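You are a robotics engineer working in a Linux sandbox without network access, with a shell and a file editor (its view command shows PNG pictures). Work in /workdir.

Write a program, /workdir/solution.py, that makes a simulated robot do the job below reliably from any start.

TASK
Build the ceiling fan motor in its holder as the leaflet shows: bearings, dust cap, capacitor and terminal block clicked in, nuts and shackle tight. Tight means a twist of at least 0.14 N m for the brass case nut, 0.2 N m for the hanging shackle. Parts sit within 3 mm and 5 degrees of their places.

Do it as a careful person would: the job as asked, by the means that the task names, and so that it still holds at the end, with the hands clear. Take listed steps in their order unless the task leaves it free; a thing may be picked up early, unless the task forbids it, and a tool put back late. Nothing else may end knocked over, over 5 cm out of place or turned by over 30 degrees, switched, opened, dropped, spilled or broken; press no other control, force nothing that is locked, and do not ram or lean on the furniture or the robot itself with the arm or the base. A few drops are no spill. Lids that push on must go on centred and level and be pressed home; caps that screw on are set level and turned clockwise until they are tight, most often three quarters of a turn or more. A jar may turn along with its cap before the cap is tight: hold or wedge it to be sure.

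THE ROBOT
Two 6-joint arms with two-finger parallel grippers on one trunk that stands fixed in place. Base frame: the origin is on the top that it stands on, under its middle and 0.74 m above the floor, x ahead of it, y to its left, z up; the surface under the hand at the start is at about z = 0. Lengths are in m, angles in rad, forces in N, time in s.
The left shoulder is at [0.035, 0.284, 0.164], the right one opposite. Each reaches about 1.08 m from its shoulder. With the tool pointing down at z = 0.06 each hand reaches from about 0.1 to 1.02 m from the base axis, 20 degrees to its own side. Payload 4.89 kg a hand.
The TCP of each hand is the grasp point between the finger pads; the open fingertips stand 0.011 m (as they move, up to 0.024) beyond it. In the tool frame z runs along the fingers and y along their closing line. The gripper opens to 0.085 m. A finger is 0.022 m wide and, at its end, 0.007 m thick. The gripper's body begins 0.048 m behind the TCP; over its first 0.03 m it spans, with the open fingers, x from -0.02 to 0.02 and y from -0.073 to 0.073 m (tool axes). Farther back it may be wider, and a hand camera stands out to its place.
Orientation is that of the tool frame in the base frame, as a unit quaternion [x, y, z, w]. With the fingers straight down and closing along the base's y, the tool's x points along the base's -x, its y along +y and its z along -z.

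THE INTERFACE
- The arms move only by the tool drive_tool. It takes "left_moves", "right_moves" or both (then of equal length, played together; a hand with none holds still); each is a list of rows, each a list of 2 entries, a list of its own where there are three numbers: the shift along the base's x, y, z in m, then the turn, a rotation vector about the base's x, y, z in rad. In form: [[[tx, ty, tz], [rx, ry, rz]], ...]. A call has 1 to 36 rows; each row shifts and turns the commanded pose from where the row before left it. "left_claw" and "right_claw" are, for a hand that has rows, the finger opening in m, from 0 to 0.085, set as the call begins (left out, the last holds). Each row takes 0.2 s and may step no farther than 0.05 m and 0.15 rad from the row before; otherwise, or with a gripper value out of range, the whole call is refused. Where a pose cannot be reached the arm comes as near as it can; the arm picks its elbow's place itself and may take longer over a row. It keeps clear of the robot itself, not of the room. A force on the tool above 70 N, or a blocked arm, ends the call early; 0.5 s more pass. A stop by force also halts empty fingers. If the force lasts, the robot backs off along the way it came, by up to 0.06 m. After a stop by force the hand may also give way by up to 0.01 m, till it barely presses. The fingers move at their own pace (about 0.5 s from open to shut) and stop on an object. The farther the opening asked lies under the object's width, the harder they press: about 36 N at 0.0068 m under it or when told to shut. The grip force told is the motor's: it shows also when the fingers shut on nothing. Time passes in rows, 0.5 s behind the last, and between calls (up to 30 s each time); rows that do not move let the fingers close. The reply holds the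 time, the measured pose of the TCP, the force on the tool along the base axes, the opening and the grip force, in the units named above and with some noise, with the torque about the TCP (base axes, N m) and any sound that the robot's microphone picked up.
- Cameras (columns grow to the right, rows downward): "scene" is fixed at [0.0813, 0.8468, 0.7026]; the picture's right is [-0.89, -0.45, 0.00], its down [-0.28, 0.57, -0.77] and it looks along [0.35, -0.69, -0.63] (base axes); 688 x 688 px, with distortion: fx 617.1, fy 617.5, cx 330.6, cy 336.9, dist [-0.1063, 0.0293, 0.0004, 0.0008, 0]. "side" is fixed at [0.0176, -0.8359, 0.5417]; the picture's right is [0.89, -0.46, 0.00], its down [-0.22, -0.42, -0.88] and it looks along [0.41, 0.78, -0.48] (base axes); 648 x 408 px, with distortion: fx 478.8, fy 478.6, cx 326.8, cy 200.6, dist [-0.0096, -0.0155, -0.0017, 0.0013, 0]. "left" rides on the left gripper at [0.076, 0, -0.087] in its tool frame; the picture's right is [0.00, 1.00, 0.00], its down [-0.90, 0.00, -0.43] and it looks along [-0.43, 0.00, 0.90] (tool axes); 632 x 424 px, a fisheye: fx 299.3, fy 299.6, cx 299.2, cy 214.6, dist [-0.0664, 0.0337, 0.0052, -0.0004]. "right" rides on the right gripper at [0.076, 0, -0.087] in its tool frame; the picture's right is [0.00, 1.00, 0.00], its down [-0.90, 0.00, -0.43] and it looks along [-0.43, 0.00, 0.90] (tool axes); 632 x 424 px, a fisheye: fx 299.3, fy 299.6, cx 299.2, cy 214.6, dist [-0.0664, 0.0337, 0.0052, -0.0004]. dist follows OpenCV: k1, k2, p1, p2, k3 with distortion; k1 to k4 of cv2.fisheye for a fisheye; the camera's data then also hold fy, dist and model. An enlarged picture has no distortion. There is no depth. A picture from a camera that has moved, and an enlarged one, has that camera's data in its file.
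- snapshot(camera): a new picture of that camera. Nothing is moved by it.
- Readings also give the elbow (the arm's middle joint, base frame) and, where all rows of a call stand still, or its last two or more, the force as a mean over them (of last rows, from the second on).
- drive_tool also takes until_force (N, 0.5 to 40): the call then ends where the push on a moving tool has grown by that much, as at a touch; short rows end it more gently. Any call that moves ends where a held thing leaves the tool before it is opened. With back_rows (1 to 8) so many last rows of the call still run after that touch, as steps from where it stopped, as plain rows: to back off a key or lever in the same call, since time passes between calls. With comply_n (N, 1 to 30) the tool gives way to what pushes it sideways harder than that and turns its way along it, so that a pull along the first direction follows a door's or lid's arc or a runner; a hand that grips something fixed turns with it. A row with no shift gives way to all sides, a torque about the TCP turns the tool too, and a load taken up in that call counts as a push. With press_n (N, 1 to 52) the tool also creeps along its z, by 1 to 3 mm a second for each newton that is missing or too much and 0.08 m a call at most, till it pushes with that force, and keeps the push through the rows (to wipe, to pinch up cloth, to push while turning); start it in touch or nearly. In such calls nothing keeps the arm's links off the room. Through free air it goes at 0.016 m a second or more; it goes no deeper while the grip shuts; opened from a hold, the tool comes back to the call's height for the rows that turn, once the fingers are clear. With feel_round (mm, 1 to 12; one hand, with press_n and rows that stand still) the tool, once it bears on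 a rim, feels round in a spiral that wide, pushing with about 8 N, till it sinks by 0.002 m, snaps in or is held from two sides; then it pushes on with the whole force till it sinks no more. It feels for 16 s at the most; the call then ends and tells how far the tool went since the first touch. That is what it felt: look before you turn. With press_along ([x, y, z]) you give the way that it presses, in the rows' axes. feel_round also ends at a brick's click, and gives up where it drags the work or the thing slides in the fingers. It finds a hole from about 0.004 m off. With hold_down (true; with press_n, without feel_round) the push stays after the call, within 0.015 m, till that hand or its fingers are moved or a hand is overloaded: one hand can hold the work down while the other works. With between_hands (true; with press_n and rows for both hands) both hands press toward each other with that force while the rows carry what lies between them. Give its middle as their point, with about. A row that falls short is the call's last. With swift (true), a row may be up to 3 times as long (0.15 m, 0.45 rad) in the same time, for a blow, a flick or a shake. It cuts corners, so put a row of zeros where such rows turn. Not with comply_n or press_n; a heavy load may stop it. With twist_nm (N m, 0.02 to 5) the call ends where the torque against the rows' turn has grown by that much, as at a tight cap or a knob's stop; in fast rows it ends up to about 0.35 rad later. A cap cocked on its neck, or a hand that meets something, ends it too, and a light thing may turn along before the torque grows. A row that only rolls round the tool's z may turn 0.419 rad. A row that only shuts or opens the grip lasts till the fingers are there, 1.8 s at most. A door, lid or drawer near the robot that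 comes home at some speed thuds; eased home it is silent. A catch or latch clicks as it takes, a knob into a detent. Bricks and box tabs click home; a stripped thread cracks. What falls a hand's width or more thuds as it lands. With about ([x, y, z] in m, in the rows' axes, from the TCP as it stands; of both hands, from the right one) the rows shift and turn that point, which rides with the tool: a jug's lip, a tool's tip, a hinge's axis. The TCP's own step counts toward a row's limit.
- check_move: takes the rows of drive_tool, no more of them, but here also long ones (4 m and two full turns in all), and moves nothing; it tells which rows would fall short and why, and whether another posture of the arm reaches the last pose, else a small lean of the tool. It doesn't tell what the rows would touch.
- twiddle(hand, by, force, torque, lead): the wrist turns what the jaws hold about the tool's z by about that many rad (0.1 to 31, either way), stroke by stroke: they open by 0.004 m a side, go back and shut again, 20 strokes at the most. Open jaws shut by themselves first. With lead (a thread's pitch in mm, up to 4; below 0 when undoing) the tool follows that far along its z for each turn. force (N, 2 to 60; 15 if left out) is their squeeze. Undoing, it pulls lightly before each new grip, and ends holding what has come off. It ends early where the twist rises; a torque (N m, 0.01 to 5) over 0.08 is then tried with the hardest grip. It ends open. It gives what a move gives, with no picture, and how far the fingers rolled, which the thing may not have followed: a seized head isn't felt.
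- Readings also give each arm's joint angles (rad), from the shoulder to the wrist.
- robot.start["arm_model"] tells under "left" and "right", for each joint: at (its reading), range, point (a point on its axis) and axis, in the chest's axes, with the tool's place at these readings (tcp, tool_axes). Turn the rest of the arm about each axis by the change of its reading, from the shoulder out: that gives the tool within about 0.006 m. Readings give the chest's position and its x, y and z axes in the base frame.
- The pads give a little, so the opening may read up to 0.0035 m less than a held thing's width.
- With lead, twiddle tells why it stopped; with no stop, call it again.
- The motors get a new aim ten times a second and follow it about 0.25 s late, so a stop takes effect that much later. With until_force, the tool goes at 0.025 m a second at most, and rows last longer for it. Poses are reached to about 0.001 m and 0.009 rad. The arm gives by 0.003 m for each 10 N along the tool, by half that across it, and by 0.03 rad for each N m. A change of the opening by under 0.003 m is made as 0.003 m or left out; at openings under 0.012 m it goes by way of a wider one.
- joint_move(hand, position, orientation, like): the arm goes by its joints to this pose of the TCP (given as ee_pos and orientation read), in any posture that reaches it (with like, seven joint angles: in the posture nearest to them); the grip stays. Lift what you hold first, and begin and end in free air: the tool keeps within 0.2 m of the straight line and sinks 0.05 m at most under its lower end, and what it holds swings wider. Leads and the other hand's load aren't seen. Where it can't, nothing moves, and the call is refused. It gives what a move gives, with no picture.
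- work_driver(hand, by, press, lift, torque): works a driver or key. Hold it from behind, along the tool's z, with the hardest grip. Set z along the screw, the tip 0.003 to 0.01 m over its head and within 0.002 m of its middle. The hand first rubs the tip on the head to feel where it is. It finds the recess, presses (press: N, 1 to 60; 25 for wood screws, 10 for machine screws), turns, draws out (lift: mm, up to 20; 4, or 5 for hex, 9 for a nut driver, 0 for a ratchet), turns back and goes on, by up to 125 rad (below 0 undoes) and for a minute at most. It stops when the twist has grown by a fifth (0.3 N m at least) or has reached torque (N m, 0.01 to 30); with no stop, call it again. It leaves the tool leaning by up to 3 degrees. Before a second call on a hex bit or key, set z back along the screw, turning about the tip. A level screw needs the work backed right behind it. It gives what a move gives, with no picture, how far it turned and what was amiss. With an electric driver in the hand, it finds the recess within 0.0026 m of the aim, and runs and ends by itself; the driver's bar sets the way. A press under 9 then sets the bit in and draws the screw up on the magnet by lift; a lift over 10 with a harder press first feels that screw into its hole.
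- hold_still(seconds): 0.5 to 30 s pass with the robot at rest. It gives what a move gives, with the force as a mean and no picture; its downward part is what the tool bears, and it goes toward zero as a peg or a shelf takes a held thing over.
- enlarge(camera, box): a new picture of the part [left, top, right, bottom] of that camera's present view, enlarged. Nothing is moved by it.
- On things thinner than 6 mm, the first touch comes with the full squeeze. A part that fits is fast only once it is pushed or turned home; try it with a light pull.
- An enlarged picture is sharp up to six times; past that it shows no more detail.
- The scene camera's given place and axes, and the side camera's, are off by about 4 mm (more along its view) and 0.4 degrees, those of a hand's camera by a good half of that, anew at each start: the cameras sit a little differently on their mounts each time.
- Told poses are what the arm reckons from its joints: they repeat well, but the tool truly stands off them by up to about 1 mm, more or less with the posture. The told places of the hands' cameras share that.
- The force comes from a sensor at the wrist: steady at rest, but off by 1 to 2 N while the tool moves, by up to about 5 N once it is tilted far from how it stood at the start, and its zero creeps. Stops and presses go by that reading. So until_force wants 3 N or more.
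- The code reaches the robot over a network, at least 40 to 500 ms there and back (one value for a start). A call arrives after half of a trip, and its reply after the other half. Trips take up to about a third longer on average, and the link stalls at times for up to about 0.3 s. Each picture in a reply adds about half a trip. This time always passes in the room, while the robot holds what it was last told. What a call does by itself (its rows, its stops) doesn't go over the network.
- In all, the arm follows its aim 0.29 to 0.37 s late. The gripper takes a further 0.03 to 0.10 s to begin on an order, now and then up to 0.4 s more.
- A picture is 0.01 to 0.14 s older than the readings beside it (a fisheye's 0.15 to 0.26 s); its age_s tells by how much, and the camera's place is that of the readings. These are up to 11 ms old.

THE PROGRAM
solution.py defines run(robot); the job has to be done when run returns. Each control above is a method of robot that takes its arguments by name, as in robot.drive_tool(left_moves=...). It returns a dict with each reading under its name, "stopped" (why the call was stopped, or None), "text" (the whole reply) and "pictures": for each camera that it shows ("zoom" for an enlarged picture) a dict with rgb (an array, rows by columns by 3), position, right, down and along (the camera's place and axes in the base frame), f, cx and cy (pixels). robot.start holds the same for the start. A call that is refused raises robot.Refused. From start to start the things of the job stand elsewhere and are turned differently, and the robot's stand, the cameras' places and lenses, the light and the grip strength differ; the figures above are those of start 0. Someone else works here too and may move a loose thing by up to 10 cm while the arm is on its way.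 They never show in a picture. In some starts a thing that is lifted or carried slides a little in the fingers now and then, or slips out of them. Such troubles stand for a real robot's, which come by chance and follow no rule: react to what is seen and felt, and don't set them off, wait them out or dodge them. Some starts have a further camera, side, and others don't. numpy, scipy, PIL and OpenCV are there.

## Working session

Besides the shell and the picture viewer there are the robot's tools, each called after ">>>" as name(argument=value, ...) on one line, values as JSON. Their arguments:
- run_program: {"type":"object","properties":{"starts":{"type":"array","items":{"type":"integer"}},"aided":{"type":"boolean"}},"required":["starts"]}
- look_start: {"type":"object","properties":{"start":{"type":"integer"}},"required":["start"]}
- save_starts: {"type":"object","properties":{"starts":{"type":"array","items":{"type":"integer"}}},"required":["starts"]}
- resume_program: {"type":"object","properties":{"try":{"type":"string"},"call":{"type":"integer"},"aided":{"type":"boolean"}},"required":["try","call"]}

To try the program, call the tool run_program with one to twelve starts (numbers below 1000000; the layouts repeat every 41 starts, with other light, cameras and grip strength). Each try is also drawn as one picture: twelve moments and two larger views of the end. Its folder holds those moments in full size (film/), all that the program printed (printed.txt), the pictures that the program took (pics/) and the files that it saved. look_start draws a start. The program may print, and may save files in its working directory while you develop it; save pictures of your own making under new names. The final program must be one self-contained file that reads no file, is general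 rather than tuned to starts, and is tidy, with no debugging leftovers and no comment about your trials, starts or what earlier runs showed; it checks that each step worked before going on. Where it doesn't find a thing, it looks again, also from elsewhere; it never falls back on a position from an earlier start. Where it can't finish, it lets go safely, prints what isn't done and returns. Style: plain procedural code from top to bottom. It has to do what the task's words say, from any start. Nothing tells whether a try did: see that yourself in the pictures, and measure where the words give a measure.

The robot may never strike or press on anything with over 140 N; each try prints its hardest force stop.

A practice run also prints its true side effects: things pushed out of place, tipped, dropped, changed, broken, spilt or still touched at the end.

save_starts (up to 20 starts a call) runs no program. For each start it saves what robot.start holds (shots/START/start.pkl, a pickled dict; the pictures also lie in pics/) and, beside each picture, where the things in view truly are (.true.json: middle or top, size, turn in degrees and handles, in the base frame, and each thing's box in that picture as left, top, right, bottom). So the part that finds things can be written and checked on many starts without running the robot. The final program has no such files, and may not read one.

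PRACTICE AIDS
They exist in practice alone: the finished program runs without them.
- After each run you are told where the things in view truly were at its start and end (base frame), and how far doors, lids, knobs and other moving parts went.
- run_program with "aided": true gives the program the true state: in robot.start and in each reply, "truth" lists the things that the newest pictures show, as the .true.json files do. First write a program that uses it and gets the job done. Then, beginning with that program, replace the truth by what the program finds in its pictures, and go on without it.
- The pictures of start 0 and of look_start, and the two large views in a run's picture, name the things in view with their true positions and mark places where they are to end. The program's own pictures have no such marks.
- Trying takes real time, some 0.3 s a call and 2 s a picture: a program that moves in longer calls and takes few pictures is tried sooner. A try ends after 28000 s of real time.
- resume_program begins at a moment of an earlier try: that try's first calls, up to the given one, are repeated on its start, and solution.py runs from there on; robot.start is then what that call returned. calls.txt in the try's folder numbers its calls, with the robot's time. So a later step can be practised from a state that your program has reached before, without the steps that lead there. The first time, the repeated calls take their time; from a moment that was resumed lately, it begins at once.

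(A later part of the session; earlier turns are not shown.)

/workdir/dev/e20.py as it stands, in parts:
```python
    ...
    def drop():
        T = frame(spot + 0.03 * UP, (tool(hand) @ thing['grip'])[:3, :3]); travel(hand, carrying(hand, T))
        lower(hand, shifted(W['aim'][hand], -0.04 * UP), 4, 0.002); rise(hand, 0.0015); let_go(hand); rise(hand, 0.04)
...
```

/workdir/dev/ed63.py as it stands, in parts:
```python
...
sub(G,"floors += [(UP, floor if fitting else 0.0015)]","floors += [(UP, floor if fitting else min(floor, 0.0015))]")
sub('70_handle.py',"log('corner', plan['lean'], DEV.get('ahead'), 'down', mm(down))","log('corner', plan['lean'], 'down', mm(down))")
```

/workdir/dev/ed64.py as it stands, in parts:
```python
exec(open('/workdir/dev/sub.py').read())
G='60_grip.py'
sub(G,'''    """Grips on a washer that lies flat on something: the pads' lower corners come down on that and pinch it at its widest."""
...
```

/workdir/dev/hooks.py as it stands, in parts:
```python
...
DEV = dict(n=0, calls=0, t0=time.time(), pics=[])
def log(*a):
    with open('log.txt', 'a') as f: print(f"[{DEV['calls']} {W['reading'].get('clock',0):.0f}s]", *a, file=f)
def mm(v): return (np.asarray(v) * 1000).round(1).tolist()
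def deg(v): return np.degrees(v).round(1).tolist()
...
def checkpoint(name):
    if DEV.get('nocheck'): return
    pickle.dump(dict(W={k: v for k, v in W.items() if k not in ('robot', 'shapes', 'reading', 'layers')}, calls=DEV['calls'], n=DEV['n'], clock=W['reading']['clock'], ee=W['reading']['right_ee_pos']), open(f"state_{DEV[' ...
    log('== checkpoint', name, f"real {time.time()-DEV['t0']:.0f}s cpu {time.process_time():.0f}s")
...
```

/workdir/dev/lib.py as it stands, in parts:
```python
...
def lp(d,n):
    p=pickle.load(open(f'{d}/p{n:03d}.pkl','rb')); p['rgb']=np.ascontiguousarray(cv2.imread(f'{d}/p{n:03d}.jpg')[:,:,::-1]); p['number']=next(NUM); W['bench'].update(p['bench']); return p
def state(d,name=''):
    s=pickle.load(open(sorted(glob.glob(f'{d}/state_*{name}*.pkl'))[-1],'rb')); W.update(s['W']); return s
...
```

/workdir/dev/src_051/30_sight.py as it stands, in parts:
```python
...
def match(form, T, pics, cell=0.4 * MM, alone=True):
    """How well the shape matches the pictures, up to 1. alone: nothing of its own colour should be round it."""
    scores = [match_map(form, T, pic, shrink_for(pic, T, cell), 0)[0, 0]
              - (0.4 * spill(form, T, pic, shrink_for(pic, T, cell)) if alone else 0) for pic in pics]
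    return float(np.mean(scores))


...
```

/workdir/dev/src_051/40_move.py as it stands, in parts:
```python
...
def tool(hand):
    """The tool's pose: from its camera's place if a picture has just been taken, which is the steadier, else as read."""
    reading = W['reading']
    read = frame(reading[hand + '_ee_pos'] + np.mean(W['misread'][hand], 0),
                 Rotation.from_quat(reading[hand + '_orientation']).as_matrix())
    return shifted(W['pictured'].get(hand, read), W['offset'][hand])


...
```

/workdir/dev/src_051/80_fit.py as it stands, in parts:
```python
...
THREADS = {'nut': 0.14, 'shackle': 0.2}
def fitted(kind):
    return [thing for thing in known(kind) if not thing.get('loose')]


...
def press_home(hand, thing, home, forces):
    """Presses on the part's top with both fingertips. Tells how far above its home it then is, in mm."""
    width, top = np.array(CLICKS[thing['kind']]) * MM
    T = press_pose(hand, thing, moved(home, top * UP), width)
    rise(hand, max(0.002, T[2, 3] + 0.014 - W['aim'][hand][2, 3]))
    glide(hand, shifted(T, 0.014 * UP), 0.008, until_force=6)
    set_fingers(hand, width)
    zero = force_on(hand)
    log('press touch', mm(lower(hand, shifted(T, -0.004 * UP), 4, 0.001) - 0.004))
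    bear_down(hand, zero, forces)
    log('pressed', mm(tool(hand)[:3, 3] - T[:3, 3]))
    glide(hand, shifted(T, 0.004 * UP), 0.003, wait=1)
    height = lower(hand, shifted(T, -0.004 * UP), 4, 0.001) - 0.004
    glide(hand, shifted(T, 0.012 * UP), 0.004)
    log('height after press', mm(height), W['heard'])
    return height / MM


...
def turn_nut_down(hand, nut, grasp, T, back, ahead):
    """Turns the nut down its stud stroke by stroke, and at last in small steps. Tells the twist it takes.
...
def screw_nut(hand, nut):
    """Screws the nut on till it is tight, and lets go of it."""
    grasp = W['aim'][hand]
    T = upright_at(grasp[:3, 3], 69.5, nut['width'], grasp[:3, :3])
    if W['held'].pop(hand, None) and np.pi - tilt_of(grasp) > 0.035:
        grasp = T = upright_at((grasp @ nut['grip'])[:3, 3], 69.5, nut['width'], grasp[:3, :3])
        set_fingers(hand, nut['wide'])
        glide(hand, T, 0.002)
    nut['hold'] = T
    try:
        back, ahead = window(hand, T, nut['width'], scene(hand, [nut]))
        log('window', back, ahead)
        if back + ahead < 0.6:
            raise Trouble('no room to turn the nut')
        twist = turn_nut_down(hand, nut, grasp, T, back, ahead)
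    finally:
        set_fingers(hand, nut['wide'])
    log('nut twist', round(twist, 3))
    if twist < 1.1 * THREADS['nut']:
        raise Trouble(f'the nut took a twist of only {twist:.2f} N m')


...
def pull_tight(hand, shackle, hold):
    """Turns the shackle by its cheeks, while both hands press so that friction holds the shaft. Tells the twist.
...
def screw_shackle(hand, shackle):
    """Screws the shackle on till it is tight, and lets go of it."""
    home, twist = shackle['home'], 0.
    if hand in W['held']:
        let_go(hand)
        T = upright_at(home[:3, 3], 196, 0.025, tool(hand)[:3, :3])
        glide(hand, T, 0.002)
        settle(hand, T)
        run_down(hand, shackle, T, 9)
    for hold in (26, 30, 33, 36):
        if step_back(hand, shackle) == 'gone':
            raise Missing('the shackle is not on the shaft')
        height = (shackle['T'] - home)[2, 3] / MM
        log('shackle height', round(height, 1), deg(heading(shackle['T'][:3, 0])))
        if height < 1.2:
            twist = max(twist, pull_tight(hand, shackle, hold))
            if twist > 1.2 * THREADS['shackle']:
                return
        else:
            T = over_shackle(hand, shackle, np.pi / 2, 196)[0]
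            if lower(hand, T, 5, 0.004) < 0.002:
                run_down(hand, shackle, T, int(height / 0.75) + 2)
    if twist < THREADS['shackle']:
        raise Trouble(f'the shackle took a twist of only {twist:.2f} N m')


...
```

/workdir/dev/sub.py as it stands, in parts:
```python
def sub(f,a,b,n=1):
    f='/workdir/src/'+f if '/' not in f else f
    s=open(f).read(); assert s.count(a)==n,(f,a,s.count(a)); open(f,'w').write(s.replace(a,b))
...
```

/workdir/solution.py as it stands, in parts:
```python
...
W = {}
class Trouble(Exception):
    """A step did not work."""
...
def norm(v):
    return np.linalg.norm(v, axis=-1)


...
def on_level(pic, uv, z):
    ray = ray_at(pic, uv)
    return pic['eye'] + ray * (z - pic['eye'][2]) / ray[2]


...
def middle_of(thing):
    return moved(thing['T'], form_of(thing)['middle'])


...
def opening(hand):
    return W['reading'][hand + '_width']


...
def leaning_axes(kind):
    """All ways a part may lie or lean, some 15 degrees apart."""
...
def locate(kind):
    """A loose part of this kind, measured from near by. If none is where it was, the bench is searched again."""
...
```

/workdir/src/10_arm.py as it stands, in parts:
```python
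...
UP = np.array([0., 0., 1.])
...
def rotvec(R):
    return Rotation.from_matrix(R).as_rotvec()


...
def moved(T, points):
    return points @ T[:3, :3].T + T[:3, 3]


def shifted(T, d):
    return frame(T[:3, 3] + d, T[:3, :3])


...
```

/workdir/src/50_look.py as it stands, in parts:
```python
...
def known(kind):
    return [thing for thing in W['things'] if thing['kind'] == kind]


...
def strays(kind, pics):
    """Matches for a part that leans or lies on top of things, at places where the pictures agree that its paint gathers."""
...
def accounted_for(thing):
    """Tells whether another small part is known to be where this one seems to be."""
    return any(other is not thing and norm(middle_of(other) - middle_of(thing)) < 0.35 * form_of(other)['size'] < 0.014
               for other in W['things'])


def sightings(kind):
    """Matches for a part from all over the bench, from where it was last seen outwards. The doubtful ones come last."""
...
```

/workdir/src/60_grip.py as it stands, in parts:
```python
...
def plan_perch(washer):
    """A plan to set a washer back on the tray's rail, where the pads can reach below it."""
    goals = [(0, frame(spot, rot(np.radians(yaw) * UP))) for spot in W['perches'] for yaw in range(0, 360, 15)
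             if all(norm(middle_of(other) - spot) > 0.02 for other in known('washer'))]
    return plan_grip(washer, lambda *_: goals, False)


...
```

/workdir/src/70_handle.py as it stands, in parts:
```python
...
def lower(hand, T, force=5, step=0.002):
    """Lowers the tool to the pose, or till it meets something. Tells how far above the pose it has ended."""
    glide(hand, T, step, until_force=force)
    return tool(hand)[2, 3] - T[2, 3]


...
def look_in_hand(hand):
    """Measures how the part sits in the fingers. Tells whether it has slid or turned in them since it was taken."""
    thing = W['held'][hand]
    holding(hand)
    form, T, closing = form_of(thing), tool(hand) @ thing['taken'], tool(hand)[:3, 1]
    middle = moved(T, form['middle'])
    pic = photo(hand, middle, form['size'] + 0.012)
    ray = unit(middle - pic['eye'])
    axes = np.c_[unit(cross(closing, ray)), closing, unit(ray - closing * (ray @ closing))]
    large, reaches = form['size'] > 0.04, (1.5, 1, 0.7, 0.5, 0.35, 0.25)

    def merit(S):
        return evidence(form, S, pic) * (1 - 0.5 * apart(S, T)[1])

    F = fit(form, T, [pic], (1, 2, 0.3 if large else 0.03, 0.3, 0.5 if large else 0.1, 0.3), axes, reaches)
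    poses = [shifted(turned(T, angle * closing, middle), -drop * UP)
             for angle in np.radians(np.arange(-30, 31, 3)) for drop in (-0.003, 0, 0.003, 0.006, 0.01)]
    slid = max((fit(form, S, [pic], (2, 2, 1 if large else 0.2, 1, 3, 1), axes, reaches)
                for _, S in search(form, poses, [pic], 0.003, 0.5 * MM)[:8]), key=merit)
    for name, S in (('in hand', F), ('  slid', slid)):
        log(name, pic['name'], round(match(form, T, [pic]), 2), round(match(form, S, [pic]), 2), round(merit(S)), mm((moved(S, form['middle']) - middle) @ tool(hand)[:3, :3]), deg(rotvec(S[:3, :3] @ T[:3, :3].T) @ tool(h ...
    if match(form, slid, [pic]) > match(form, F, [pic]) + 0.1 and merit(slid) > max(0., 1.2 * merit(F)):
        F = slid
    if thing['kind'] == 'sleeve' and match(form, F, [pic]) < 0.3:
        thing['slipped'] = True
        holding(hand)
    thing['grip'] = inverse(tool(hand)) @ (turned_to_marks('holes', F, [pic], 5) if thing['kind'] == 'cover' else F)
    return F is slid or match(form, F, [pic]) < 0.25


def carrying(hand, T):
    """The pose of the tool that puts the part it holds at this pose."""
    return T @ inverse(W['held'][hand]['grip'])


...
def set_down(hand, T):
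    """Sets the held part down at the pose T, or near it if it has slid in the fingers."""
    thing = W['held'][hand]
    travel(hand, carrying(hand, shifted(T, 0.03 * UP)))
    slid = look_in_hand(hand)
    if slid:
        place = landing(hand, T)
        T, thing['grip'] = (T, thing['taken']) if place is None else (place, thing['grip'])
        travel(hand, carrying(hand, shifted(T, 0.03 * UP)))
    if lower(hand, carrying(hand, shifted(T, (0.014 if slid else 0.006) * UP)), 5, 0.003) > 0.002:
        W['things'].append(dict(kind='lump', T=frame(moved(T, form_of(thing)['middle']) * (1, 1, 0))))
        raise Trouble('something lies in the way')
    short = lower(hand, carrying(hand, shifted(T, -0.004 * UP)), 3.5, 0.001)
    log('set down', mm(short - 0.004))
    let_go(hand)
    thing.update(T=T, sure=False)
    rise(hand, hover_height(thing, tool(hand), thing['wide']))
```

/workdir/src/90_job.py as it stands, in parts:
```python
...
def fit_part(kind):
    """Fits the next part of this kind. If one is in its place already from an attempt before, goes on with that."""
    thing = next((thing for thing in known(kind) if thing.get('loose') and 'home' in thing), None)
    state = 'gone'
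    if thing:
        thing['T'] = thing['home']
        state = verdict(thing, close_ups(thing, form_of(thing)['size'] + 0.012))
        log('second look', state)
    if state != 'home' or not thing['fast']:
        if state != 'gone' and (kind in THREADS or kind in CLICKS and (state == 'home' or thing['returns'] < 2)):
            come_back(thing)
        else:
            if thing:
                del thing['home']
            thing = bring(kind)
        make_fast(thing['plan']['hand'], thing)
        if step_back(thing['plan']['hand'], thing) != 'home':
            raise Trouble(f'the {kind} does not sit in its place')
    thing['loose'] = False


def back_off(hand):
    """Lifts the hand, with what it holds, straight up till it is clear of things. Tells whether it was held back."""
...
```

```bash
cd /workdir && for s in 42 43 44 47 48 53; do echo "== $s"; grep -B4 "left the tool.*\] F" runs/051_start$s/log.txt | grep "corner\|gripped\|left the tool.*F \|hover" | cut -c1-60,170-230 | tail -8; done 2>&1 | cut -c1-120 | head -50
```

```text
== 42
[80 198s]    drive_tool {} -> ['stopped in row 5 (right hand.3, -0.5] M [-0.06, 0.02, -0.03] w 0.0
[128 295s] hover rotor ring p045 [0.79 0.79] here [-0.1, -0.
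[130 300s] gripped [0.0, -0.0, 0.6] width 11.9 12.4 28.3 [-0
[132 304s]    drive_tool {} -> ['stopped in row 4 (left hand0.2, 0.1] M [0.05, 0.06, 0.0] w 0.0
[296 665s] hover washer p095 [0.95 0.96] here [-0.1, -0.0, -
[298 671s] corner 45 0.0005 down -2.3
[299 673s] gripped [0.3, 0.4, 0.3] width 15.0 16.0 16.6 [-1.
[300 674s]    drive_tool {} -> ['stopped in row 3 (right han -0.5, 2.0] M [0.24, -0.33, 0.05] w 0.0116
== 43
[250 529s] hover washer p079 [0.96 0.96] here [-0.3, 0.3, -0
[252 534s] corner 45 0.0005 down -1.7
[253 536s] gripped [-0.1, -0.1, -0.1] width 15.9 16.0 18.8 [
[254 537s]    drive_tool {} -> ['stopped in row 2 (right han -0.5, -0.7] M [-0.02, -0.03, -0.01] w 0.0099
== 44
[221 557s]    drive_tool {'right_claw': 0.012} -> ['stopped 2.7, 28.3] F [1.8, 0.0, 2.8] M [-0.06, 0.2, 0.08] w 0.012
[296 748s] hover washer p092 [0.92 0.92] here [-0.2, 0.0, 0.
[298 753s] corner 55 0.0005 down -1.0
[299 755s]    drive_tool {'right_claw': 0.012} -> ['stopped 6.8, 36.9] F [-2.7, -2.0, 3.5] M [0.14, -0.23, -0.22] w 0.01
[367 898s] hover washer p113 [0.88 0.88] here [0.5, -0.2, 0.
[369 903s] corner 55 0.001 down -1.1
[370 905s] gripped [-0.1, -0.1, -0.1] width 15.2 16.0 17.1 [
[372 908s]    drive_tool {} -> ['stopped in row 3 (right han -1.2, 2.1] M [-0.03, -0.2, -0.25] w 0.0123
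== 47
[224 530s] hover washer p075 [0.94 0.94] here [-0.0, 0.3, -0
[226 535s] corner 55 0.0005 down -2.3
[227 537s] gripped [0.1, 0.7, 0.2] width 15.1 16.0 15.5 [ 0.
[228 538s]    drive_tool {} -> ['stopped in row 3 (right han-1.6, -1.6] M [0.24, 0.15, -0.24] w 0.0115
== 48
[400 963s] hover washer p130 [0.95 0.95] here [-0.2, 0.2, 0.
[402 969s] corner 45 0.0005 down -2.1
[403 971s] gripped [0.5, 0.0, 0.5] width 10.0 16.0 5.7 [ 0.1
[404 972s]    drive_tool {} -> ['stopped in row 3 (right han -0.6, 1.0] M [0.12, -0.14, -0.05] w 0.012
[414 994s] hover washer p134 [0.8 0.8] here [0.1, -0.4, 0.0]
[416 1000s] corner 10 0.001 down -2.0
[417 1001s]    drive_tool {'right_claw': 0.012} -> ['stopped64.1, 27.5] F [-0.1, 0.8, 1.0] M [-0.02, -0.09, -0.02] w 0.0
== 53
[422 1061s] hover washer p137 [0.8 0.8] here [0.1, -0.0, 0.0
[424 1067s] corner 30 0.0 down -1.7
[425 1068s] gripped [0.3, 0.6, 0.2] width 14.3 16.0 16.9 [-1
[427 1072s]    drive_tool {} -> ['heard: thud', 'stopped in  159.3] F [-0.5, 0.3, -0.6] M [0.01, -0.04, 0.08] w 0.0073
```

```bash
cd /workdir && python3 - <<'E'
exec(open('/workdir/dev/sub.py').read())
sub('60_grip.py',"for other in known('washer'))]","for other in known('washer') if other is not washer)]")
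sub('80_fit.py',"""    log('press touch', mm(lower(hand, shifted(T, -0.004 * UP), 4, 0.001) - 0.004))
""","""    lower(hand, shifted(T, -0.004 * UP), 4, 0.001)
    log('press touch', mm(tool(hand)[2, 3] - T[2, 3]))
""")
sub('70_handle.py',"""    short = lower(hand, carrying(hand, shifted(T, -0.004 * UP)), 3.5, 0.001)
    log('set down', mm(short - 0.004))
""","""    lower(hand, carrying(hand, shifted(T, -0.004 * UP)), 3.5, 0.001)
    log('set down', mm(tool(hand)[2, 3] - carrying(hand, T)[2, 3]))
""")
sub('70_handle.py',"""    for name, S in (('in hand', F), ('  slid', slid)):
        log(name, pic['name'], round(match(form, T, [pic]), 2), round(match(form, S, [pic]), 2), round(merit(S)), mm((moved(S, form['middle']) - middle) @ tool(hand)[:3, :3]), deg(rotvec(S[:3, :3] @ T[:3, :3].T) @ tool(hand)[:3, :3]))
""","""    log('in hand', pic['name'], round(match(form, T, [pic]), 2), *[(round(match(form, S, [pic]), 2), round(merit(S)), mm((moved(S, form['middle']) - middle) @ tool(hand)[:3, :3]), deg(rotvec(S[:3, :3] @ T[:3, :3].T) @ tool(hand)[:3, :3])) for S in (F, slid)])
""")
E
grep -n "log(\|checkpoint(\|DEV\|'name'" src/*.py | grep -v "np.log" | cut -c1-110
```

```text
src/50_look.py:306:        log('found near', found['kind'], round(found['score'], 2), mm(middle_of(found)))
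src/50_look.py:350:            log('found again', kind, round(thing['score'], 2), mm(middle_of(thing)), deg(ti
src/70_handle.py:26:            log('sleeve', mm(squeeze), mm(opening(hand)), grip_force(hand))
src/70_handle.py:53:    log('hover', thing['kind'], pics[0].get('name'), np.round(scores, 2), 'here', mm(here[
src/70_handle.py:76:        log('corner', plan['lean'], 'down', mm(down))
src/70_handle.py:79:    log('gripped', mm(off), 'width', mm(opening(hand)), mm(plan['width']), W['reading'][ha
src/70_handle.py:110:    log('in hand', pic['name'], round(match(form, T, [pic]), 2), *[(round(match(form, S, 
src/70_handle.py:166:    log('set down', mm(tool(hand)[2, 3] - carrying(hand, T)[2, 3]))
src/80_fit.py:88:    log('sight', kind, pics[0].get('name'), round(match(form, T, pics, alone=False), 2), mm(m
src/80_fit.py:128:        log('slid to', round(height, 1), force_on(hand))
src/80_fit.py:150:        log('felt', mm(tool(hand)[:3, 3] - before[:3, 3]))
src/80_fit.py:173:    log('press pose', [round(p[0] * 1000, 1) for p in poses[:9]], deg(np.pi - tilt_of(max(po
src/80_fit.py:193:    log('press touch', mm(tool(hand)[2, 3] - T[2, 3]))
src/80_fit.py:195:    log('pressed', mm(tool(hand)[:3, 3] - T[:3, 3]))
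src/80_fit.py:199:    log('height after press', mm(height), W['heard'])
src/80_fit.py:266:        log('rolled', round(rolled, 2), 'twist', round(twists[-1], 3), mm(opening(hand)), fo
src/80_fit.py:283:        log('window', back, ahead)
src/80_fit.py:289:    log('nut twist', round(twist, 3))
src/80_fit.py:307:    log('window', back, ahead)
src/80_fit.py:315:        log('stroke', round(goal, 1), mm(opening(hand)), force_on(hand))
src/80_fit.py:341:        log('twist', round(twists[-1], 3), mm(opening(hand)), mm(tool(hand)[:3, 3]), force_o
src/80_fit.py:356:        log('cheeks', mm(opening(hand)), mm(tool(hand)[:3, 3] - T[:3, 3]), zero, force_on(ha
src/80_fit.py:383:        log('shackle height', round(height, 1), deg(heading(shackle['T'][:3, 0])))
src/90_job.py:34:        log('move', thing['kind'], [plan[k] for k in ('hand', 'park', 'lean')], round(plan['c
src/90_job.py:47:        log('located', kind, DEV['n'] - 1, round(thing['score'], 2), mm(middle_of(thing)), de
src/90_job.py:62:    log('plan', [plan[k] for k in ('hand', 'park', 'lean')], round(plan['cost'], 2), deg(yaw)
src/90_job.py:72:    checkpoint(kind.split()[0] + '_in')
src/90_job.py:93:        log('second look', state)
src/90_job.py:163:            log('TROUBLE', trouble)
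src/90_job.py:165:            checkpoint('recovered')
```

```bash
cd /workdir && python3 - <<'E'
exec(open('/workdir/dev/sub.py').read())
sub('90_job.py',"""            log('TROUBLE', trouble)
""","""            print(f'A step went wrong: {reason}.')
            log('TROUBLE', trouble)
""")
sub('90_job.py',"""    thing['loose'] = False

""","""    thing['loose'] = False
    print(f'The {kind} is fitted' + (f", tight at {thing['twist']:.2f} N m." if kind in THREADS else '.'))

""")
sub('80_fit.py',"""        twist = turn_nut_down(hand, nut, grasp, T, back, ahead)
""","""        nut['twist'] = turn_nut_down(hand, nut, grasp, T, back, ahead)
""")
sub('80_fit.py',"""    log('nut twist', round(twist, 3))
    if twist < 1.1 * THREADS['nut']:
        raise Trouble(f'the nut took a twist of only {twist:.2f} N m')
""","""    log('nut twist', round(nut['twist'], 3))
    if nut['twist'] < 1.1 * THREADS['nut']:
        raise Trouble(f"the nut took a twist of only {nut['twist']:.2f} N m")
""")
sub('80_fit.py',"    home, twist = shackle['home'], 0.\n","    home, shackle['twist'] = shackle['home'], 0.\n")
sub('80_fit.py',"""            twist = max(twist, pull_tight(hand, shackle, hold))
            if twist > 1.2 * THREADS['shackle']:
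""","""            shackle['twist'] = max(shackle['twist'], pull_tight(hand, shackle, hold))
            if shackle['twist'] > 1.2 * THREADS['shackle']:
""")
sub('80_fit.py',"""    if twist < THREADS['shackle']:
        raise Trouble(f'the shackle took a twist of only {twist:.2f} N m')
""","""    if shackle['twist'] < THREADS['shackle']:
        raise Trouble(f"the shackle took a twist of only {shackle['twist']:.2f} N m")
""")
E
cat > build.sh <<'E'
#!/bin/bash
# build.sh            -> final solution.py ; build.sh dev/x.py -> dev build with hooks and that file appended
cd /workdir
if [ -z "$1" ]; then cat src/*.py | grep -vE "^\s*(log|checkpoint)\(" > solution.py; else cat src/*.py dev/hooks.py "$@" > solution.py; fi
python3 -m py_compile solution.py && wc -l solution.py
E
./build.sh; python3 -m pyflakes solution.py 2>&1 | head; grep -n "log(\|DEV\|mm(\|deg(" solution.py
cat > dev/drop.py <<'E'
_drive = drive
def drive(hand, poses, claw=None, wait=0, **options):
    thing = W['held'].get(hand)
    if thing and len(poses) > 5 and not options and not thing['slipped'] and 'home' in thing:
        key = (thing['kind'], len(fitted(thing['kind'])))
        where = DEV.get('drop', {}).pop(key, None)
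        if where:
            n = len(poses); k = {'near': DEV['rng'].integers(max(1, n - 4), n), 'early': DEV['rng'].integers(1, 4), 'mid': DEV['rng'].integers(n // 3, max(n - 4, n // 3 + 1))}[where]
            _drive(hand, poses[:k]); before = opening(hand)
            _drive(hand, poses[k:k + 1], claw=before + 0.005, wait=1); _drive(hand, [], claw=0, wait=3)
            log('DROPPED', key, 'at', k, 'of', len(poses), mm(tool(hand)[:3, 3]), 'case', mm(W['case']['T'][:2, 3]))
            thing['slipped'] = True
            return 'a held thing left the tool'
    return _drive(hand, poses, claw, wait, **options)
E
cat > dev/e62.py <<'E'
S = int(os.getcwd().split('_start')[-1]); DEV['rng'] = np.random.default_rng(S)
DEV['drop'] = {(k.rstrip('012'), int(k[-1]) if k[-1] in '012' else 0): w for k, w in {
 41: {'red bearing': 'near', 'nut0': 'near', 'sleeve': 'near'},
 43: {'spacer': 'near', 'blue bearing': 'near', 'capacitor': 'near'},
 44: {'rotor ring': 'near', 'dust cap': 'near', 'shackle': 'near'},
 45: {'stator': 'early', 'terminal block': 'near', 'canopy': 'early'},
 46: {'cover': 'mid', 'nut1': 'mid', 'carrier plate': 'early'},
 47: {'nut2': 'near', 'terminal block': 'near', 'canopy': 'mid'},
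 48: {'dust cap': 'near', 'carrier plate': 'mid', 'shackle': 'mid'},
 49: {'nut1': 'near', 'blue bearing': 'near', 'capacitor': 'mid'},
 50: {'red bearing': 'near', 'spacer': 'near', 'sleeve': 'mid'},
 54: {'stator': 'mid', 'carrier plate': 'near'},
 55: {'capacitor': 'near', 'canopy': 'near'},
 59: {'shackle': 'near'}}[S].items()}
E
cat > dev/t67.py <<'E'
exec(open('/workdir/dev/lib.py').read())
def log(*a): print(*a)
d='/workdir/runs/051_start47'; state(d,'0321_washer'); W['shapes']=SH; W['layers']={}
ALLP=[p for p in (lp(d,i) for i in range(103,126)) if p['eye'][2]>0.33]; used=[]
def from_above(hand,x,y):
    p=min((p for p in ALLP if not any(p is u for u in used[-2:])),key=lambda p:norm(on_level(p,(316,316),0)[:2]-(x,y))); used.append(p); return [p]
def make_way(*a): pass
def inspect(t): print('  inspect',mm(middle_of(t))); return False
W['things']=[t for t in W['things'] if not (t['kind']=='washer' and t.get('loose'))]
t=time.time()
try: locate('washer')
except Lost as e: print(e,time.time()-t)
for kind in ('shackle','nut','carrier plate','canopy','terminal block','dust cap'):
    t=time.time(); f=strays(kind,used[:3]); print(kind,len(leaning_axes(kind)),len(f),round(time.time()-t,1),[(round(x['score'],2),mm(middle_of(x)),accounted_for(x)) for x in sorted(f,key=lambda x:-x['score'])[:3]])
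E
python3 dev/t67.py
```

```text
2530 solution.py
python3.13: No module named pyflakes
424:    return np.stack([np.log(r + g + b), np.log(r / g), np.log(g / b)], -1)
found again washer 0.91 [375.7, -159.2, 49.7] 1.8
  inspect [375.7, -159.2, 49.7]
found again washer 0.5 [395.9, -414.1, 23.0] 0.1
  inspect [395.9, -414.1, 23.0]
found again washer 0.65 [108.1, -27.5, 18.2] 26.0
  inspect [108.1, -27.5, 18.2]
found again washer 0.63 [123.0, -233.1, 23.8] 10.3
  inspect [123.0, -233.1, 23.8]
found again washer 0.55 [143.8, -226.1, 7.2] 46.3
  inspect [143.8, -226.1, 7.2]
found again washer 0.54 [140.5, -229.9, -6.0] 46.6
  inspect [140.5, -229.9, -6.0]
found again washer 0.52 [130.5, -35.6, 101.5] 8.9
  inspect [130.5, -35.6, 101.5]
found again washer 0.59 [286.1, -57.2, 72.5] 9.9
  inspect [286.1, -57.2, 72.5]
found again washer 0.53 [256.5, -155.7, 18.6] 50.2
  inspect [256.5, -155.7, 18.6]
found again washer 0.52 [262.3, -53.9, 2.0] 15.2
  inspect [262.3, -53.9, 2.0]
found again washer 0.58 [393.0, -418.9, 11.3] 23.9
  inspect [393.0, -418.9, 11.3]
found again washer 0.52 [390.7, -457.9, 23.9] 9.8
  inspect [390.7, -457.9, 23.9]
found again washer 0.5 [147.5, -219.7, 25.0] 48.5
  inspect [147.5, -219.7, 25.0]
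found again washer 0.48 [619.2, 248.7, 121.8] 61.2
  inspect [619.2, 248.7, 121.8]
found again washer 0.48 [386.1, -509.5, 21.8] 17.8
  inspect [386.1, -509.5, 21.8]
found again washer 0.47 [278.9, -366.0, 15.3] 48.4
  inspect [278.9, -366.0, 15.3]
found again washer 0.47 [500.3, -544.1, 18.8] 48.2
  inspect [500.3, -544.1, 18.8]
found again washer 0.46 [245.1, 56.3, 18.7] 57.0
  inspect [245.1, 56.3, 18.7]
found again washer 0.46 [154.3, -205.4, 61.1] 50.1
  inspect [154.3, -205.4, 61.1]
found again washer 0.45 [106.9, -220.7, 5.5] 61.4
  inspect [106.9, -220.7, 5.5]
found again washer 0.44 [304.5, -59.5, 125.5] 45.3
  inspect [304.5, -59.5, 125.5]
found again washer 0.44 [379.7, -140.9, 118.2] 29.7
  inspect [379.7, -140.9, 118.2]
the washer cannot be found 24.258995532989502
shackle 204 6 14.3 [(0.19, [388.1, -100.1, 46.1], False), (0.19, [313.9, -112.6, 139.0], False), (0.19, [287.3, -43.9, 33.2], False)]
nut 174 1 0.9 [(0.34, [314.7, -116.1, 44.6], False)]
carrier plate 168 0 0.1 []
canopy 154 8 15.9 [(0.32, [321.4, -174.9, 23.4], False), (0.3, [325.0, -173.5, 16.9], False), (0.22, [324.0, -76.2, 20.4], False)]
terminal block 144 1 1.3 [(0.24, [392.7, -204.2, 2.1], False)]
dust cap 62 4 3.1 [(0.25, [314.6, -115.5, 118.6], False), (0.16, [389.8, -102.3, 48.7], False), (0.15, [268.3, -70.2, 47.4], False)]
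```

```bash
cd /workdir
./build.sh dev/go.py dev/drop.py dev/e62.py
```

```text
2688 solution.py
```

>>> run_program(starts=[41,43,44,45,46,47,48,49,50,54,55,59], aided=true)

```text
start 41: the program ran to its end; ended at 2687 s after 966 calls; force stops 0; side effects: none; picture: runs/052_start41/film.png
truly, at the start (base frame, m): bright rotor ring middle [0.621, 0.421, 0.01], turned 5.0 degrees; rewound stator middle [0.441, -0.148, 0.082], turned -69.0 degrees; brass spacer middle [0.227, -0.244, 0.007], turned -83.0 degrees; small copper-brown cover middle [0.44, 0.23, 0.019], turned -90.0 degrees; case washer middle [0.438, -0.259, 0.021], turned -90.0 degrees; case washer middle [0.438, -0.305, 0.021], turned -90.0 degrees; case washer middle [0.438, -0.351, 0.021], turned -90.0 degrees; blue carrier plate middle [0.204, 0.397, 0.014], turned -13.0 degrees; black rubber sleeve middle [0.301, -0.342, 0.014], turned -51.0 degrees; copper-brown canopy middle [0.176, 0.147, 0.034], turned 104.0 degrees; red-sealed bearing middle [0.184, -0.294, 0.005], turned 33.0 degrees; brass case nut middle [0.214, 0.016, 0.01], turned 49.0 degrees; brass case nut middle [0.238, -0.057, 0.01], turned 30.0 degrees; brass case nut middle [0.23, -0.382, 0.01], turned 114.0 degrees; blue-sealed bearing middle [0.261, -0.148, 0.006], turned -2.0 degrees; steel dust cap middle [0.548, -0.386, 0.006], turned 168.0 degrees
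truly, at the end (base frame, m): bright rotor ring middle [0.366, 0.031, 0.044], turned -166.0 degrees; rewound stator middle [0.366, 0.031, 0.099], turned -129.0 degrees; brass spacer middle [0.366, 0.031, 0.067], turned 149.0 degrees; small copper-brown cover middle [0.366, 0.031, 0.063], turned -91.0 degrees; case washer middle [0.439, 0.029, 0.05], turned 179.0 degrees; case washer middle [0.33, 0.095, 0.05], turned -51.0 degrees; case washer middle [0.328, -0.031, 0.05], turned -113.0 degrees; blue carrier plate middle [0.366, 0.031, 0.108], turned 146.0 degrees; black rubber sleeve middle [0.366, 0.03, 0.135], turned 118.0 degrees; copper-brown canopy middle [0.366, 0.03, 0.128], turned 33.0 degrees; red-sealed bearing middle [0.365, 0.031, 0.026], turned 150.0 degrees; brass case nut middle [0.327, -0.032, 0.065], turned -10.0 degrees; brass case nut middle [0.33, 0.095, 0.065], turned 1.0 degrees; brass case nut middle [0.438, 0.029, 0.065], turned -52.0 degrees; blue-sealed bearing middle [0.366, 0.031, 0.08], turned -87.0 degrees; steel dust cap middle [0.366, 0.031, 0.082], turned 71.0 degrees
A step went wrong: the right hand stopped on its way: a held thing left the tool.
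The red bearing is fitted.
The rotor ring is fitted.
The stator is fitted.
The spacer is fitted.
The cover is fitted.
The washer is fitted.
The washer is fitted.
The washer is fitted.
A step went wrong: the right hand stopped on its way: None.
A step went wrong: the right hand stopped on its way: a held thing left the tool.
The nut is fitted, tight at 0.23 N m.
The nut is fitted, tight at 0.25 N m.
The nut is fitted, tight at 0.26 N m.
The blue bearing is fitted.
The dust cap is fitted.
The carrier plate is fitted.
The terminal block is fitted.
The capacitor is fitted.
A step went wrong: the right hand stopped on its way: a held thing left the tool.
The sleeve is fitted.
The canopy is fitted.
The shackle is fitted, tight at 0.29 N m.

start 43: the program ran to its end; ended at 2671 s after 1179 calls; force stops 0; side effects: none; picture: runs/052_start43/film.png
truly, at the start (base frame, m): bright rotor ring middle [0.592, 0.391, 0.01], turned 19.0 degrees; rewound stator middle [0.395, -0.197, 0.082], turned -91.0 degrees; brass spacer middle [0.151, -0.223, 0.01], turned -53.0 degrees; small copper-brown cover middle [0.401, 0.198, 0.019], turned -103.0 degrees; case washer middle [0.435, -0.295, 0.021], turned -90.0 degrees; case washer middle [0.435, -0.341, 0.021], turned -90.0 degrees; case washer middle [0.435, -0.387, 0.021], turned -90.0 degrees; blue carrier plate middle [0.444, 0.365, 0.014], turned -161.0 degrees; black rubber sleeve middle [0.567, -0.337, 0.014], turned -31.0 degrees; copper-brown canopy middle [0.15, 0.023, 0.034], turned -16.0 degrees; red-sealed bearing middle [0.484, 0.022, 0.005], turned -47.0 degrees; brass case nut middle [0.112, -0.17, 0.01], turned -14.0 degrees; brass case nut middle [0.244, -0.052, 0.01], turned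 119.0 degrees; brass case nut middle [0.313, -0.272, 0.01], turned -32.0 degrees; blue-sealed bearing middle [0.157, -0.143, 0.006], turned 17.0 degrees; steel dust cap middle [0.118, -0.25, 0.006], turned -179.0 degrees
truly, at the end (base frame, m): bright rotor ring middle [0.365, -0.019, 0.044], turned -11.0 degrees; rewound stator middle [0.365, -0.019, 0.099], turned -151.0 degrees; brass spacer middle [0.365, -0.019, 0.067], turned -172.0 degrees; small copper-brown cover middle [0.365, -0.019, 0.063], turned 29.0 degrees; case washer middle [0.438, -0.019, 0.05], turned 180.0 degrees; case washer middle [0.328, -0.081, 0.05], turned 67.0 degrees; case washer middle [0.329, 0.045, 0.05], turned -101.0 degrees; blue carrier plate middle [0.365, -0.019, 0.108], turned -18.0 degrees; black rubber sleeve middle [0.365, -0.019, 0.135], turned 51.0 degrees; copper-brown canopy middle [0.365, -0.019, 0.128], turned -57.0 degrees; red-sealed bearing middle [0.364, -0.019, 0.026], turned -25.0 degrees; brass case nut middle [0.328, 0.045, 0.065], turned -137.0 degrees; brass case nut middle [0.437, -0.019, 0.065], turned -24.0 degrees; brass case nut middle [0.328, -0.082, 0.065], turned -122.0 degrees; blue-sealed bearing middle [0.365, -0.019, 0.08], turned -48.0 degrees; steel dust cap middle [0.365, -0.019, 0.082], turned 118.0 degrees
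A step went wrong: the red bearing has left the fingers.
The red bearing is fitted.
The rotor ring is fitted.
The stator is fitted.
A step went wrong: the right hand stopped on its way: a held thing left the tool.
The spacer is fitted.
The cover is fitted.
The washer is fitted.
The washer is fitted.
The washer is fitted.
The nut is fitted, tight at 0.24 N m.
The nut is fitted, tight at 0.24 N m.
A step went wrong: the fingers have no room at the nut.
A step went wrong: the fingers have no room at the nut.
A step went wrong: the fingers have no room at the nut.
The nut is fitted, tight at 0.23 N m.
A step went wrong: the right hand stopped on its way: a held thing left the tool.
The blue bearing is fitted.
The dust cap is fitted.
The carrier plate is fitted.
The terminal block is fitted.
A step went wrong: the left hand stopped on its way: a held thing left the tool.
The capacitor is fitted.
The sleeve is fitted.
The canopy is fitted.
A step went wrong: the shackle has left the fingers.
A step went wrong: the fingers missed the shackle.
A step went wrong: the shackle has been moved.
The shackle is fitted, tight at 0.30 N m.

start 44: the program ran to its end; ended at 4129 s after 1561 calls; force stops 0; side effects: none; picture: runs/052_start44/film.png
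truly, at the start (base frame, m): bright rotor ring middle [0.564, 0.387, 0.01], turned 50.0 degrees; rewound stator middle [0.436, -0.203, 0.082], turned -107.0 degrees; brass spacer middle [0.234, -0.273, 0.007], turned 39.0 degrees; small copper-brown cover middle [0.425, 0.176, 0.019], turned -94.0 degrees; case washer middle [0.404, -0.345, 0.021], turned -68.0 degrees; case washer middle [0.421, -0.388, 0.021], turned -68.0 degrees; case washer middle [0.439, -0.43, 0.021], turned -68.0 degrees; blue carrier plate middle [0.31, 0.378, 0.014], turned 90.0 degrees; black rubber sleeve middle [0.574, -0.282, 0.014], turned 176.0 degrees; copper-brown canopy middle [0.114, 0.095, 0.034], turned 40.0 degrees; red-sealed bearing middle [0.314, -0.153, 0.005], turned -13.0 degrees; brass case nut middle [0.24, -0.161, 0.01], turned 173.0 degrees; brass case nut middle [0.335, -0.206, 0.01], turned 156.0 degrees; brass case nut middle [0.399, -0.479, 0.022], turned -83.0 degrees; blue-sealed bearing middle [0.267, -0.305, 0.006], turned 126.0 degrees; steel dust cap middle [0.216, -0.06, 0.006], turned -51.0 degrees
truly, at the end (base frame, m): bright rotor ring middle [0.365, -0.019, 0.044], turned 127.0 degrees; rewound stator middle [0.365, -0.019, 0.099], turned -56.0 degrees; brass spacer middle [0.365, -0.02, 0.067], turned 111.0 degrees; small copper-brown cover middle [0.365, -0.019, 0.063], turned 29.0 degrees; case washer middle [0.327, -0.083, 0.05], turned 62.0 degrees; case washer middle [0.329, 0.044, 0.05], turned 128.0 degrees; case washer middle [0.438, -0.02, 0.05], turned -170.0 degrees; blue carrier plate middle [0.365, -0.02, 0.111], turned 121.0 degrees; black rubber sleeve middle [0.365, -0.019, 0.139], turned 10.0 degrees; copper-brown canopy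 middle [0.365, -0.02, 0.132], turned -28.0 degrees; red-sealed bearing middle [0.365, -0.019, 0.026], turned 135.0 degrees; brass case nut middle [0.328, 0.044, 0.065], turned -83.0 degrees; brass case nut middle [0.438, -0.02, 0.065], turned -31.0 degrees; brass case nut middle [0.328, -0.082, 0.065], turned -11.0 degrees; blue-sealed bearing middle [0.365, -0.019, 0.08], turned 132.0 degrees; steel dust cap middle [0.365, -0.02, 0.091], turned 125.0 degrees
The red bearing is fitted.
A step went wrong: the left hand stopped on its way: a held thing left the tool.
A step went wrong: the left hand stopped on its way: stopped in row 4 (left hand): the held thing left the tool; the commanded pose is now the measured one.
The rotor ring is fitted.
The stator is fitted.
The spacer is fitted.
The cover is fitted.
The washer is fitted.
The washer is fitted.
The washer is fitted.
The nut is fitted, tight at 0.18 N m.
The nut is fitted, tight at 0.19 N m.
The nut is fitted, tight at 0.19 N m.
The blue bearing is fitted.
A step went wrong: the right hand stopped on its way: a held thing left the tool.
A step went wrong: the dust cap does not go in.
A step went wrong: the dust cap does not click in.
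A step went wrong: the dust cap does not click in.
A step went wrong: the dust cap does not click in.
A step went wrong: the carrier plate does not sit in its place.
The carrier plate is fitted.
A step went wrong: the terminal block does not go in.
A step went wrong: the terminal block does not go in.
A step went wrong: the terminal block does not go in.
A step went wrong: the terminal block does not sit in its place.
The terminal block is fitted.
A step went wrong: the capacitor does not sit in its place.
A step went wrong: the capacitor does not click in.
A step went wrong: the capacitor does not click in.
A step went wrong: the capacitor does not click in.
A step went wrong: the capacitor does not click in.
The sleeve is fitted.
A step went wrong: the canopy does not sit in its place.

start 45: the program ran to its end; ended at 2241 s after 959 calls; force stops 0; side effects: none; picture: runs/052_start45/film.png
truly, at the start (base frame, m): bright rotor ring middle [0.533, 0.332, 0.01], turned 109.0 degrees; rewound stator middle [0.407, -0.244, 0.082], turned -78.0 degrees; brass spacer middle [0.213, -0.484, 0.007], turned 25.0 degrees; small copper-brown cover middle [0.383, 0.138, 0.019], turned -89.0 degrees; case washer middle [0.375, -0.347, 0.021], turned -90.0 degrees; case washer middle [0.374, -0.393, 0.021], turned -90.0 degrees; case washer middle [0.374, -0.439, 0.021], turned -90.0 degrees; blue carrier plate middle [0.245, 0.229, 0.014], turned 88.0 degrees; black rubber sleeve middle [0.213, -0.353, 0.014], turned 167.0 degrees; copper-brown canopy middle [0.143, 0.087, 0.034], turned -116.0 degrees; red-sealed bearing middle [0.437, -0.076, 0.005], turned 63.0 degrees; brass case nut middle [0.404, -0.508, 0.01], turned -173.0 degrees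; brass case nut middle [0.284, -0.264, 0.01], turned 165.0 degrees; brass case nut middle [0.487, -0.438, 0.01], turned -125.0 degrees; blue-sealed bearing middle [0.265, -0.379, 0.006], turned 54.0 degrees; steel dust cap middle [0.184, -0.077, 0.006], turned -179.0 degrees
truly, at the end (base frame, m): bright rotor ring middle [0.315, -0.07, 0.044], turned -4.0 degrees; rewound stator middle [0.315, -0.07, 0.099], turned -122.0 degrees; brass spacer middle [0.315, -0.07, 0.067], turned -115.0 degrees; small copper-brown cover middle [0.315, -0.07, 0.063], turned -91.0 degrees; case washer middle [0.388, -0.072, 0.05], turned -171.0 degrees; case washer middle [0.28, -0.006, 0.05], turned -52.0 degrees; case washer middle [0.277, -0.132, 0.05], turned 55.0 degrees; blue carrier plate middle [0.315, -0.07, 0.108], turned -121.0 degrees; black rubber sleeve middle [0.315, -0.07, 0.135], turned 54.0 degrees; copper-brown canopy middle [0.315, -0.071, 0.128], turned 41.0 degrees; red-sealed bearing middle [0.315, -0.07, 0.026], turned 83.0 degrees; brass case nut middle [0.277, -0.132, 0.065], turned -52.0 degrees; brass case nut middle [0.279, -0.006, 0.065], turned 134.0 degrees; brass case nut middle [0.388, -0.071, 0.065], turned 29.0 degrees; blue-sealed bearing middle [0.315, -0.07, 0.08], turned 48.0 degrees; steel dust cap middle [0.315, -0.07, 0.082], turned 9.0 degrees
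The red bearing is fitted.
The rotor ring is fitted.
A step went wrong: the right hand stopped on its way: a held thing left the tool.
The stator is fitted.
The spacer is fitted.
The cover is fitted.
The washer is fitted.
The washer is fitted.
The washer is fitted.
The nut is fitted, tight at 0.24 N m.
The nut is fitted, tight at 0.24 N m.
The nut is fitted, tight at 0.27 N m.
The blue bearing is fitted.
The dust cap is fitted.
The carrier plate is fitted.
A step went wrong: the right hand stopped on its way: a held thing left the tool.
The terminal block is fitted.
The capacitor is fitted.
The sleeve is fitted.
A step went wrong: the left hand stopped on its way: a held thing left the tool.
The canopy is fitted.
The shackle is fitted, tight at 0.29 N m.

start 46: the program ran to its end; ended at 3135 s after 1262 calls; force stops 0; side effects: none; picture: runs/052_start46/film.png
truly, at the start (base frame, m): bright rotor ring middle [0.588, 0.284, 0.01], turned -86.0 degrees; rewound stator middle [0.167, -0.17, 0.078], turned 51.0 degrees; brass spacer middle [0.511, -0.494, 0.019], turned -15.0 degrees; small copper-brown cover middle [0.397, 0.121, 0.019], turned -92.0 degrees; case washer middle [0.464, -0.403, 0.021], turned -97.0 degrees; case washer middle [0.459, -0.449, 0.021], turned -97.0 degrees; case washer middle [0.454, -0.495, 0.021], turned -97.0 degrees; blue carrier plate middle [0.243, 0.17, 0.014], turned -60.0 degrees; black rubber sleeve middle [0.515, -0.562, 0.014], turned 108.0 degrees; copper-brown canopy middle [0.168, 0.039, 0.034], turned -7.0 degrees; red-sealed bearing middle [0.328, -0.297, 0.005], turned 105.0 degrees; brass case nut middle [0.25, -0.406, 0.01], turned 52.0 degrees; brass case nut middle [0.276, -0.293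, 0.01], turned -178.0 degrees; brass case nut middle [0.576, -0.479, 0.01], turned -152.0 degrees; blue-sealed bearing middle [0.192, -0.514, 0.006], turned 44.0 degrees; steel dust cap middle [0.331, -0.409, 0.006], turned -66.0 degrees
truly, at the end (base frame, m): bright rotor ring middle [0.365, -0.12, 0.044], turned 131.0 degrees; rewound stator middle [0.365, -0.12, 0.099], turned -125.0 degrees; brass spacer middle [0.365, -0.12, 0.067], turned 112.0 degrees; small copper-brown cover middle [0.365, -0.12, 0.063], turned 29.0 degrees; case washer middle [0.438, -0.122, 0.05], turned -179.0 degrees; case washer middle [0.328, -0.182, 0.05], turned 80.0 degrees; case washer middle [0.33, -0.056, 0.05], turned 139.0 degrees; blue carrier plate middle [0.365, -0.12, 0.108], turned 55.0 degrees; black rubber sleeve middle [0.365, -0.12, 0.135], turned 43.0 degrees; copper-brown canopy middle [0.365, -0.121, 0.128], turned -73.0 degrees; red-sealed bearing middle [0.365, -0.12, 0.026], turned -135.0 degrees; brass case nut middle [0.327, -0.182, 0.065], turned 33.0 degrees; brass case nut middle [0.33, -0.056, 0.065], turned -12.0 degrees; brass case nut middle [0.438, -0.121, 0.065], turned -57.0 degrees; blue-sealed bearing middle [0.365, -0.12, 0.08], turned 108.0 degrees; steel dust cap middle [0.365, -0.12, 0.083], turned -96.0 degrees
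A step went wrong: the red bearing has been moved.
The red bearing is fitted.
The rotor ring is fitted.
The stator is fitted.
The spacer is fitted.
A step went wrong: the left hand stopped on its way: a held thing left the tool.
The cover is fitted.
The washer is fitted.
The washer is fitted.
The washer is fitted.
The nut is fitted, tight at 0.23 N m.
A step went wrong: the right hand stopped on its way: a held thing left the tool.
The nut is fitted, tight at 0.25 N m.
A step went wrong: the right hand stopped on its way: stopped in row 24 (right hand): the held thing left the tool; the commanded pose is now the measured one.
The nut is fitted, tight at 0.23 N m.
The blue bearing is fitted.
The dust cap is fitted.
A step went wrong: the left hand stopped on its way: a held thing left the tool.
The carrier plate is fitted.
The terminal block is fitted.
A step went wrong: the capacitor has left the fingers.
A step went wrong: the left hand stopped on its way: stopped in row 14 (left hand): the held thing left the tool; the commanded pose is now the measured one.
A step went wrong: the fingers have no room at the capacitor.
A step went wrong: the fingers have no room at the capacitor.
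A step went wrong: the fingers have no room at the capacitor.
The sleeve is fitted.
The canopy is fitted.
A step went wrong: the shackle has slid in the fingers.
A step went wrong: the shackle has slid in the fingers.
The shackle is fitted, tight at 0.29 N m.

start 47: the program ran to its end; ended at 2410 s after 973 calls; force stops 0; side effects: none; picture: runs/052_start47/film.png
truly, at the start (base frame, m): bright rotor ring middle [0.444, 0.241, 0.01], turned -177.0 degrees; rewound stator middle [0.402, -0.279, 0.082], turned -83.0 degrees; brass spacer middle [0.356, -0.584, 0.007], turned 108.0 degrees; small copper-brown cover middle [0.39, 0.08, 0.019], turned -90.0 degrees; case washer middle [0.35, -0.423, 0.021], turned -93.0 degrees; case washer middle [0.348, -0.469, 0.021], turned -93.0 degrees; case washer middle [0.345, -0.515, 0.021], turned -93.0 degrees; blue carrier plate middle [0.281, 0.263, 0.014], turned -82.0 degrees; black rubber sleeve middle [0.207, -0.388, 0.014], turned 153.0 degrees; copper-brown canopy middle [0.142, 0.07, 0.034], turned 79.0 degrees; red-sealed bearing middle [0.226, -0.244, 0.005], turned -8.0 degrees; brass case nut middle [0.198, -0.161, 0.01], turned -8.0 degrees; brass case nut middle [0.322, -0.342, 0.01], turned -58.0 degrees; brass case nut middle [0.279, -0.359, 0.01], turned -87.0 degrees; blue-sealed bearing middle [0.104, -0.026, 0.006], turned -45.0 degrees; steel dust cap middle [0.12, -0.239, 0.006], turned 129.0 degrees
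truly, at the end (base frame, m): bright rotor ring middle [0.315, -0.12, 0.044], turned -126.0 degrees; rewound stator middle [0.315, -0.12, 0.099], turned -120.0 degrees; brass spacer middle [0.315, -0.12, 0.067], turned 45.0 degrees; small copper-brown cover middle [0.315, -0.12, 0.063], turned 148.0 degrees; case washer middle [0.277, -0.182, 0.05], turned 65.0 degrees; case washer middle [0.281, -0.055, 0.05], turned -53.0 degrees; case washer middle [0.388, -0.122, 0.05], turned -6.0 degrees; blue carrier plate middle [0.315, -0.12, 0.108], turned 141.0 degrees; black rubber sleeve middle [0.315, -0.12, 0.135], turned -42.0 degrees; copper-brown canopy middle [0.315, -0.12, 0.128], turned -102.0 degrees; red-sealed bearing middle [0.315, -0.12, 0.026], turned -9.0 degrees; brass case nut middle [0.388, -0.122, 0.065], turned 149.0 degrees; brass case nut middle [0.642, -0.487, 0.01], turned 71.0 degrees; brass case nut middle [0.28, -0.056, 0.065], turned 66.0 degrees; blue-sealed bearing middle [0.315, -0.12, 0.08], turned -7.0 degrees; steel dust cap middle [0.315, -0.12, 0.082], turned 76.0 degrees
The red bearing is fitted.
The rotor ring is fitted.
The stator is fitted.
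The spacer is fitted.
The cover is fitted.
The washer is fitted.
The washer is fitted.
The washer is fitted.
The nut is fitted, tight at 0.17 N m.
A step went wrong: the nut has been moved.
A step went wrong: the fingers have no room at the nut.
The nut is fitted, tight at 0.19 N m.
A step went wrong: the fingers have no room at the nut.
A step went wrong: the fingers have no room at the nut.
A step went wrong: the fingers have no room at the nut.
A step went wrong: the fingers have no room at the nut.
A step went wrong: the fingers have no room at the nut.
The blue bearing is fitted.
The dust cap is fitted.
The carrier plate is fitted.
A step went wrong: the right hand stopped on its way: a held thing left the tool.
The terminal block is fitted.
The capacitor is fitted.
The sleeve is fitted.
A step went wrong: the right hand stopped on its way: a held thing left the tool.
The canopy is fitted.
The shackle is fitted, tight at 0.29 N m.

start 48: the program ran to its end; ended at 2812 s after 1119 calls; force stops 0; side effects: none; picture: runs/052_start48/film.png
truly, at the start (base frame, m): bright rotor ring middle [0.538, 0.366, 0.01], turned 84.0 degrees; rewound stator middle [0.16, -0.062, 0.078], turned -77.0 degrees; brass spacer middle [0.172, -0.169, 0.011], turned -8.0 degrees; small copper-brown cover middle [0.44, 0.18, 0.019], turned -90.0 degrees; case washer middle [0.432, -0.308, 0.021], turned -87.0 degrees; case washer middle [0.435, -0.354, 0.021], turned -87.0 degrees; case washer middle [0.437, -0.4, 0.021], turned -87.0 degrees; blue carrier plate middle [0.392, 0.349, 0.014], turned 169.0 degrees; black rubber sleeve middle [0.529, -0.297, 0.014], turned -132.0 degrees; copper-brown canopy middle [0.176, 0.073, 0.034], turned 29.0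 degrees; red-sealed bearing middle [0.197, -0.16, 0.005], turned -54.0 degrees; brass case nut middle [0.374, -0.422, 0.022], turned 169.0 degrees; brass case nut middle [0.362, -0.166, 0.01], turned -65.0 degrees; brass case nut middle [0.584, -0.35, 0.014], turned -154.0 degrees; blue-sealed bearing middle [0.619, -0.333, 0.006], turned 14.0 degrees; steel dust cap middle [0.151, -0.294, 0.006], turned -19.0 degrees
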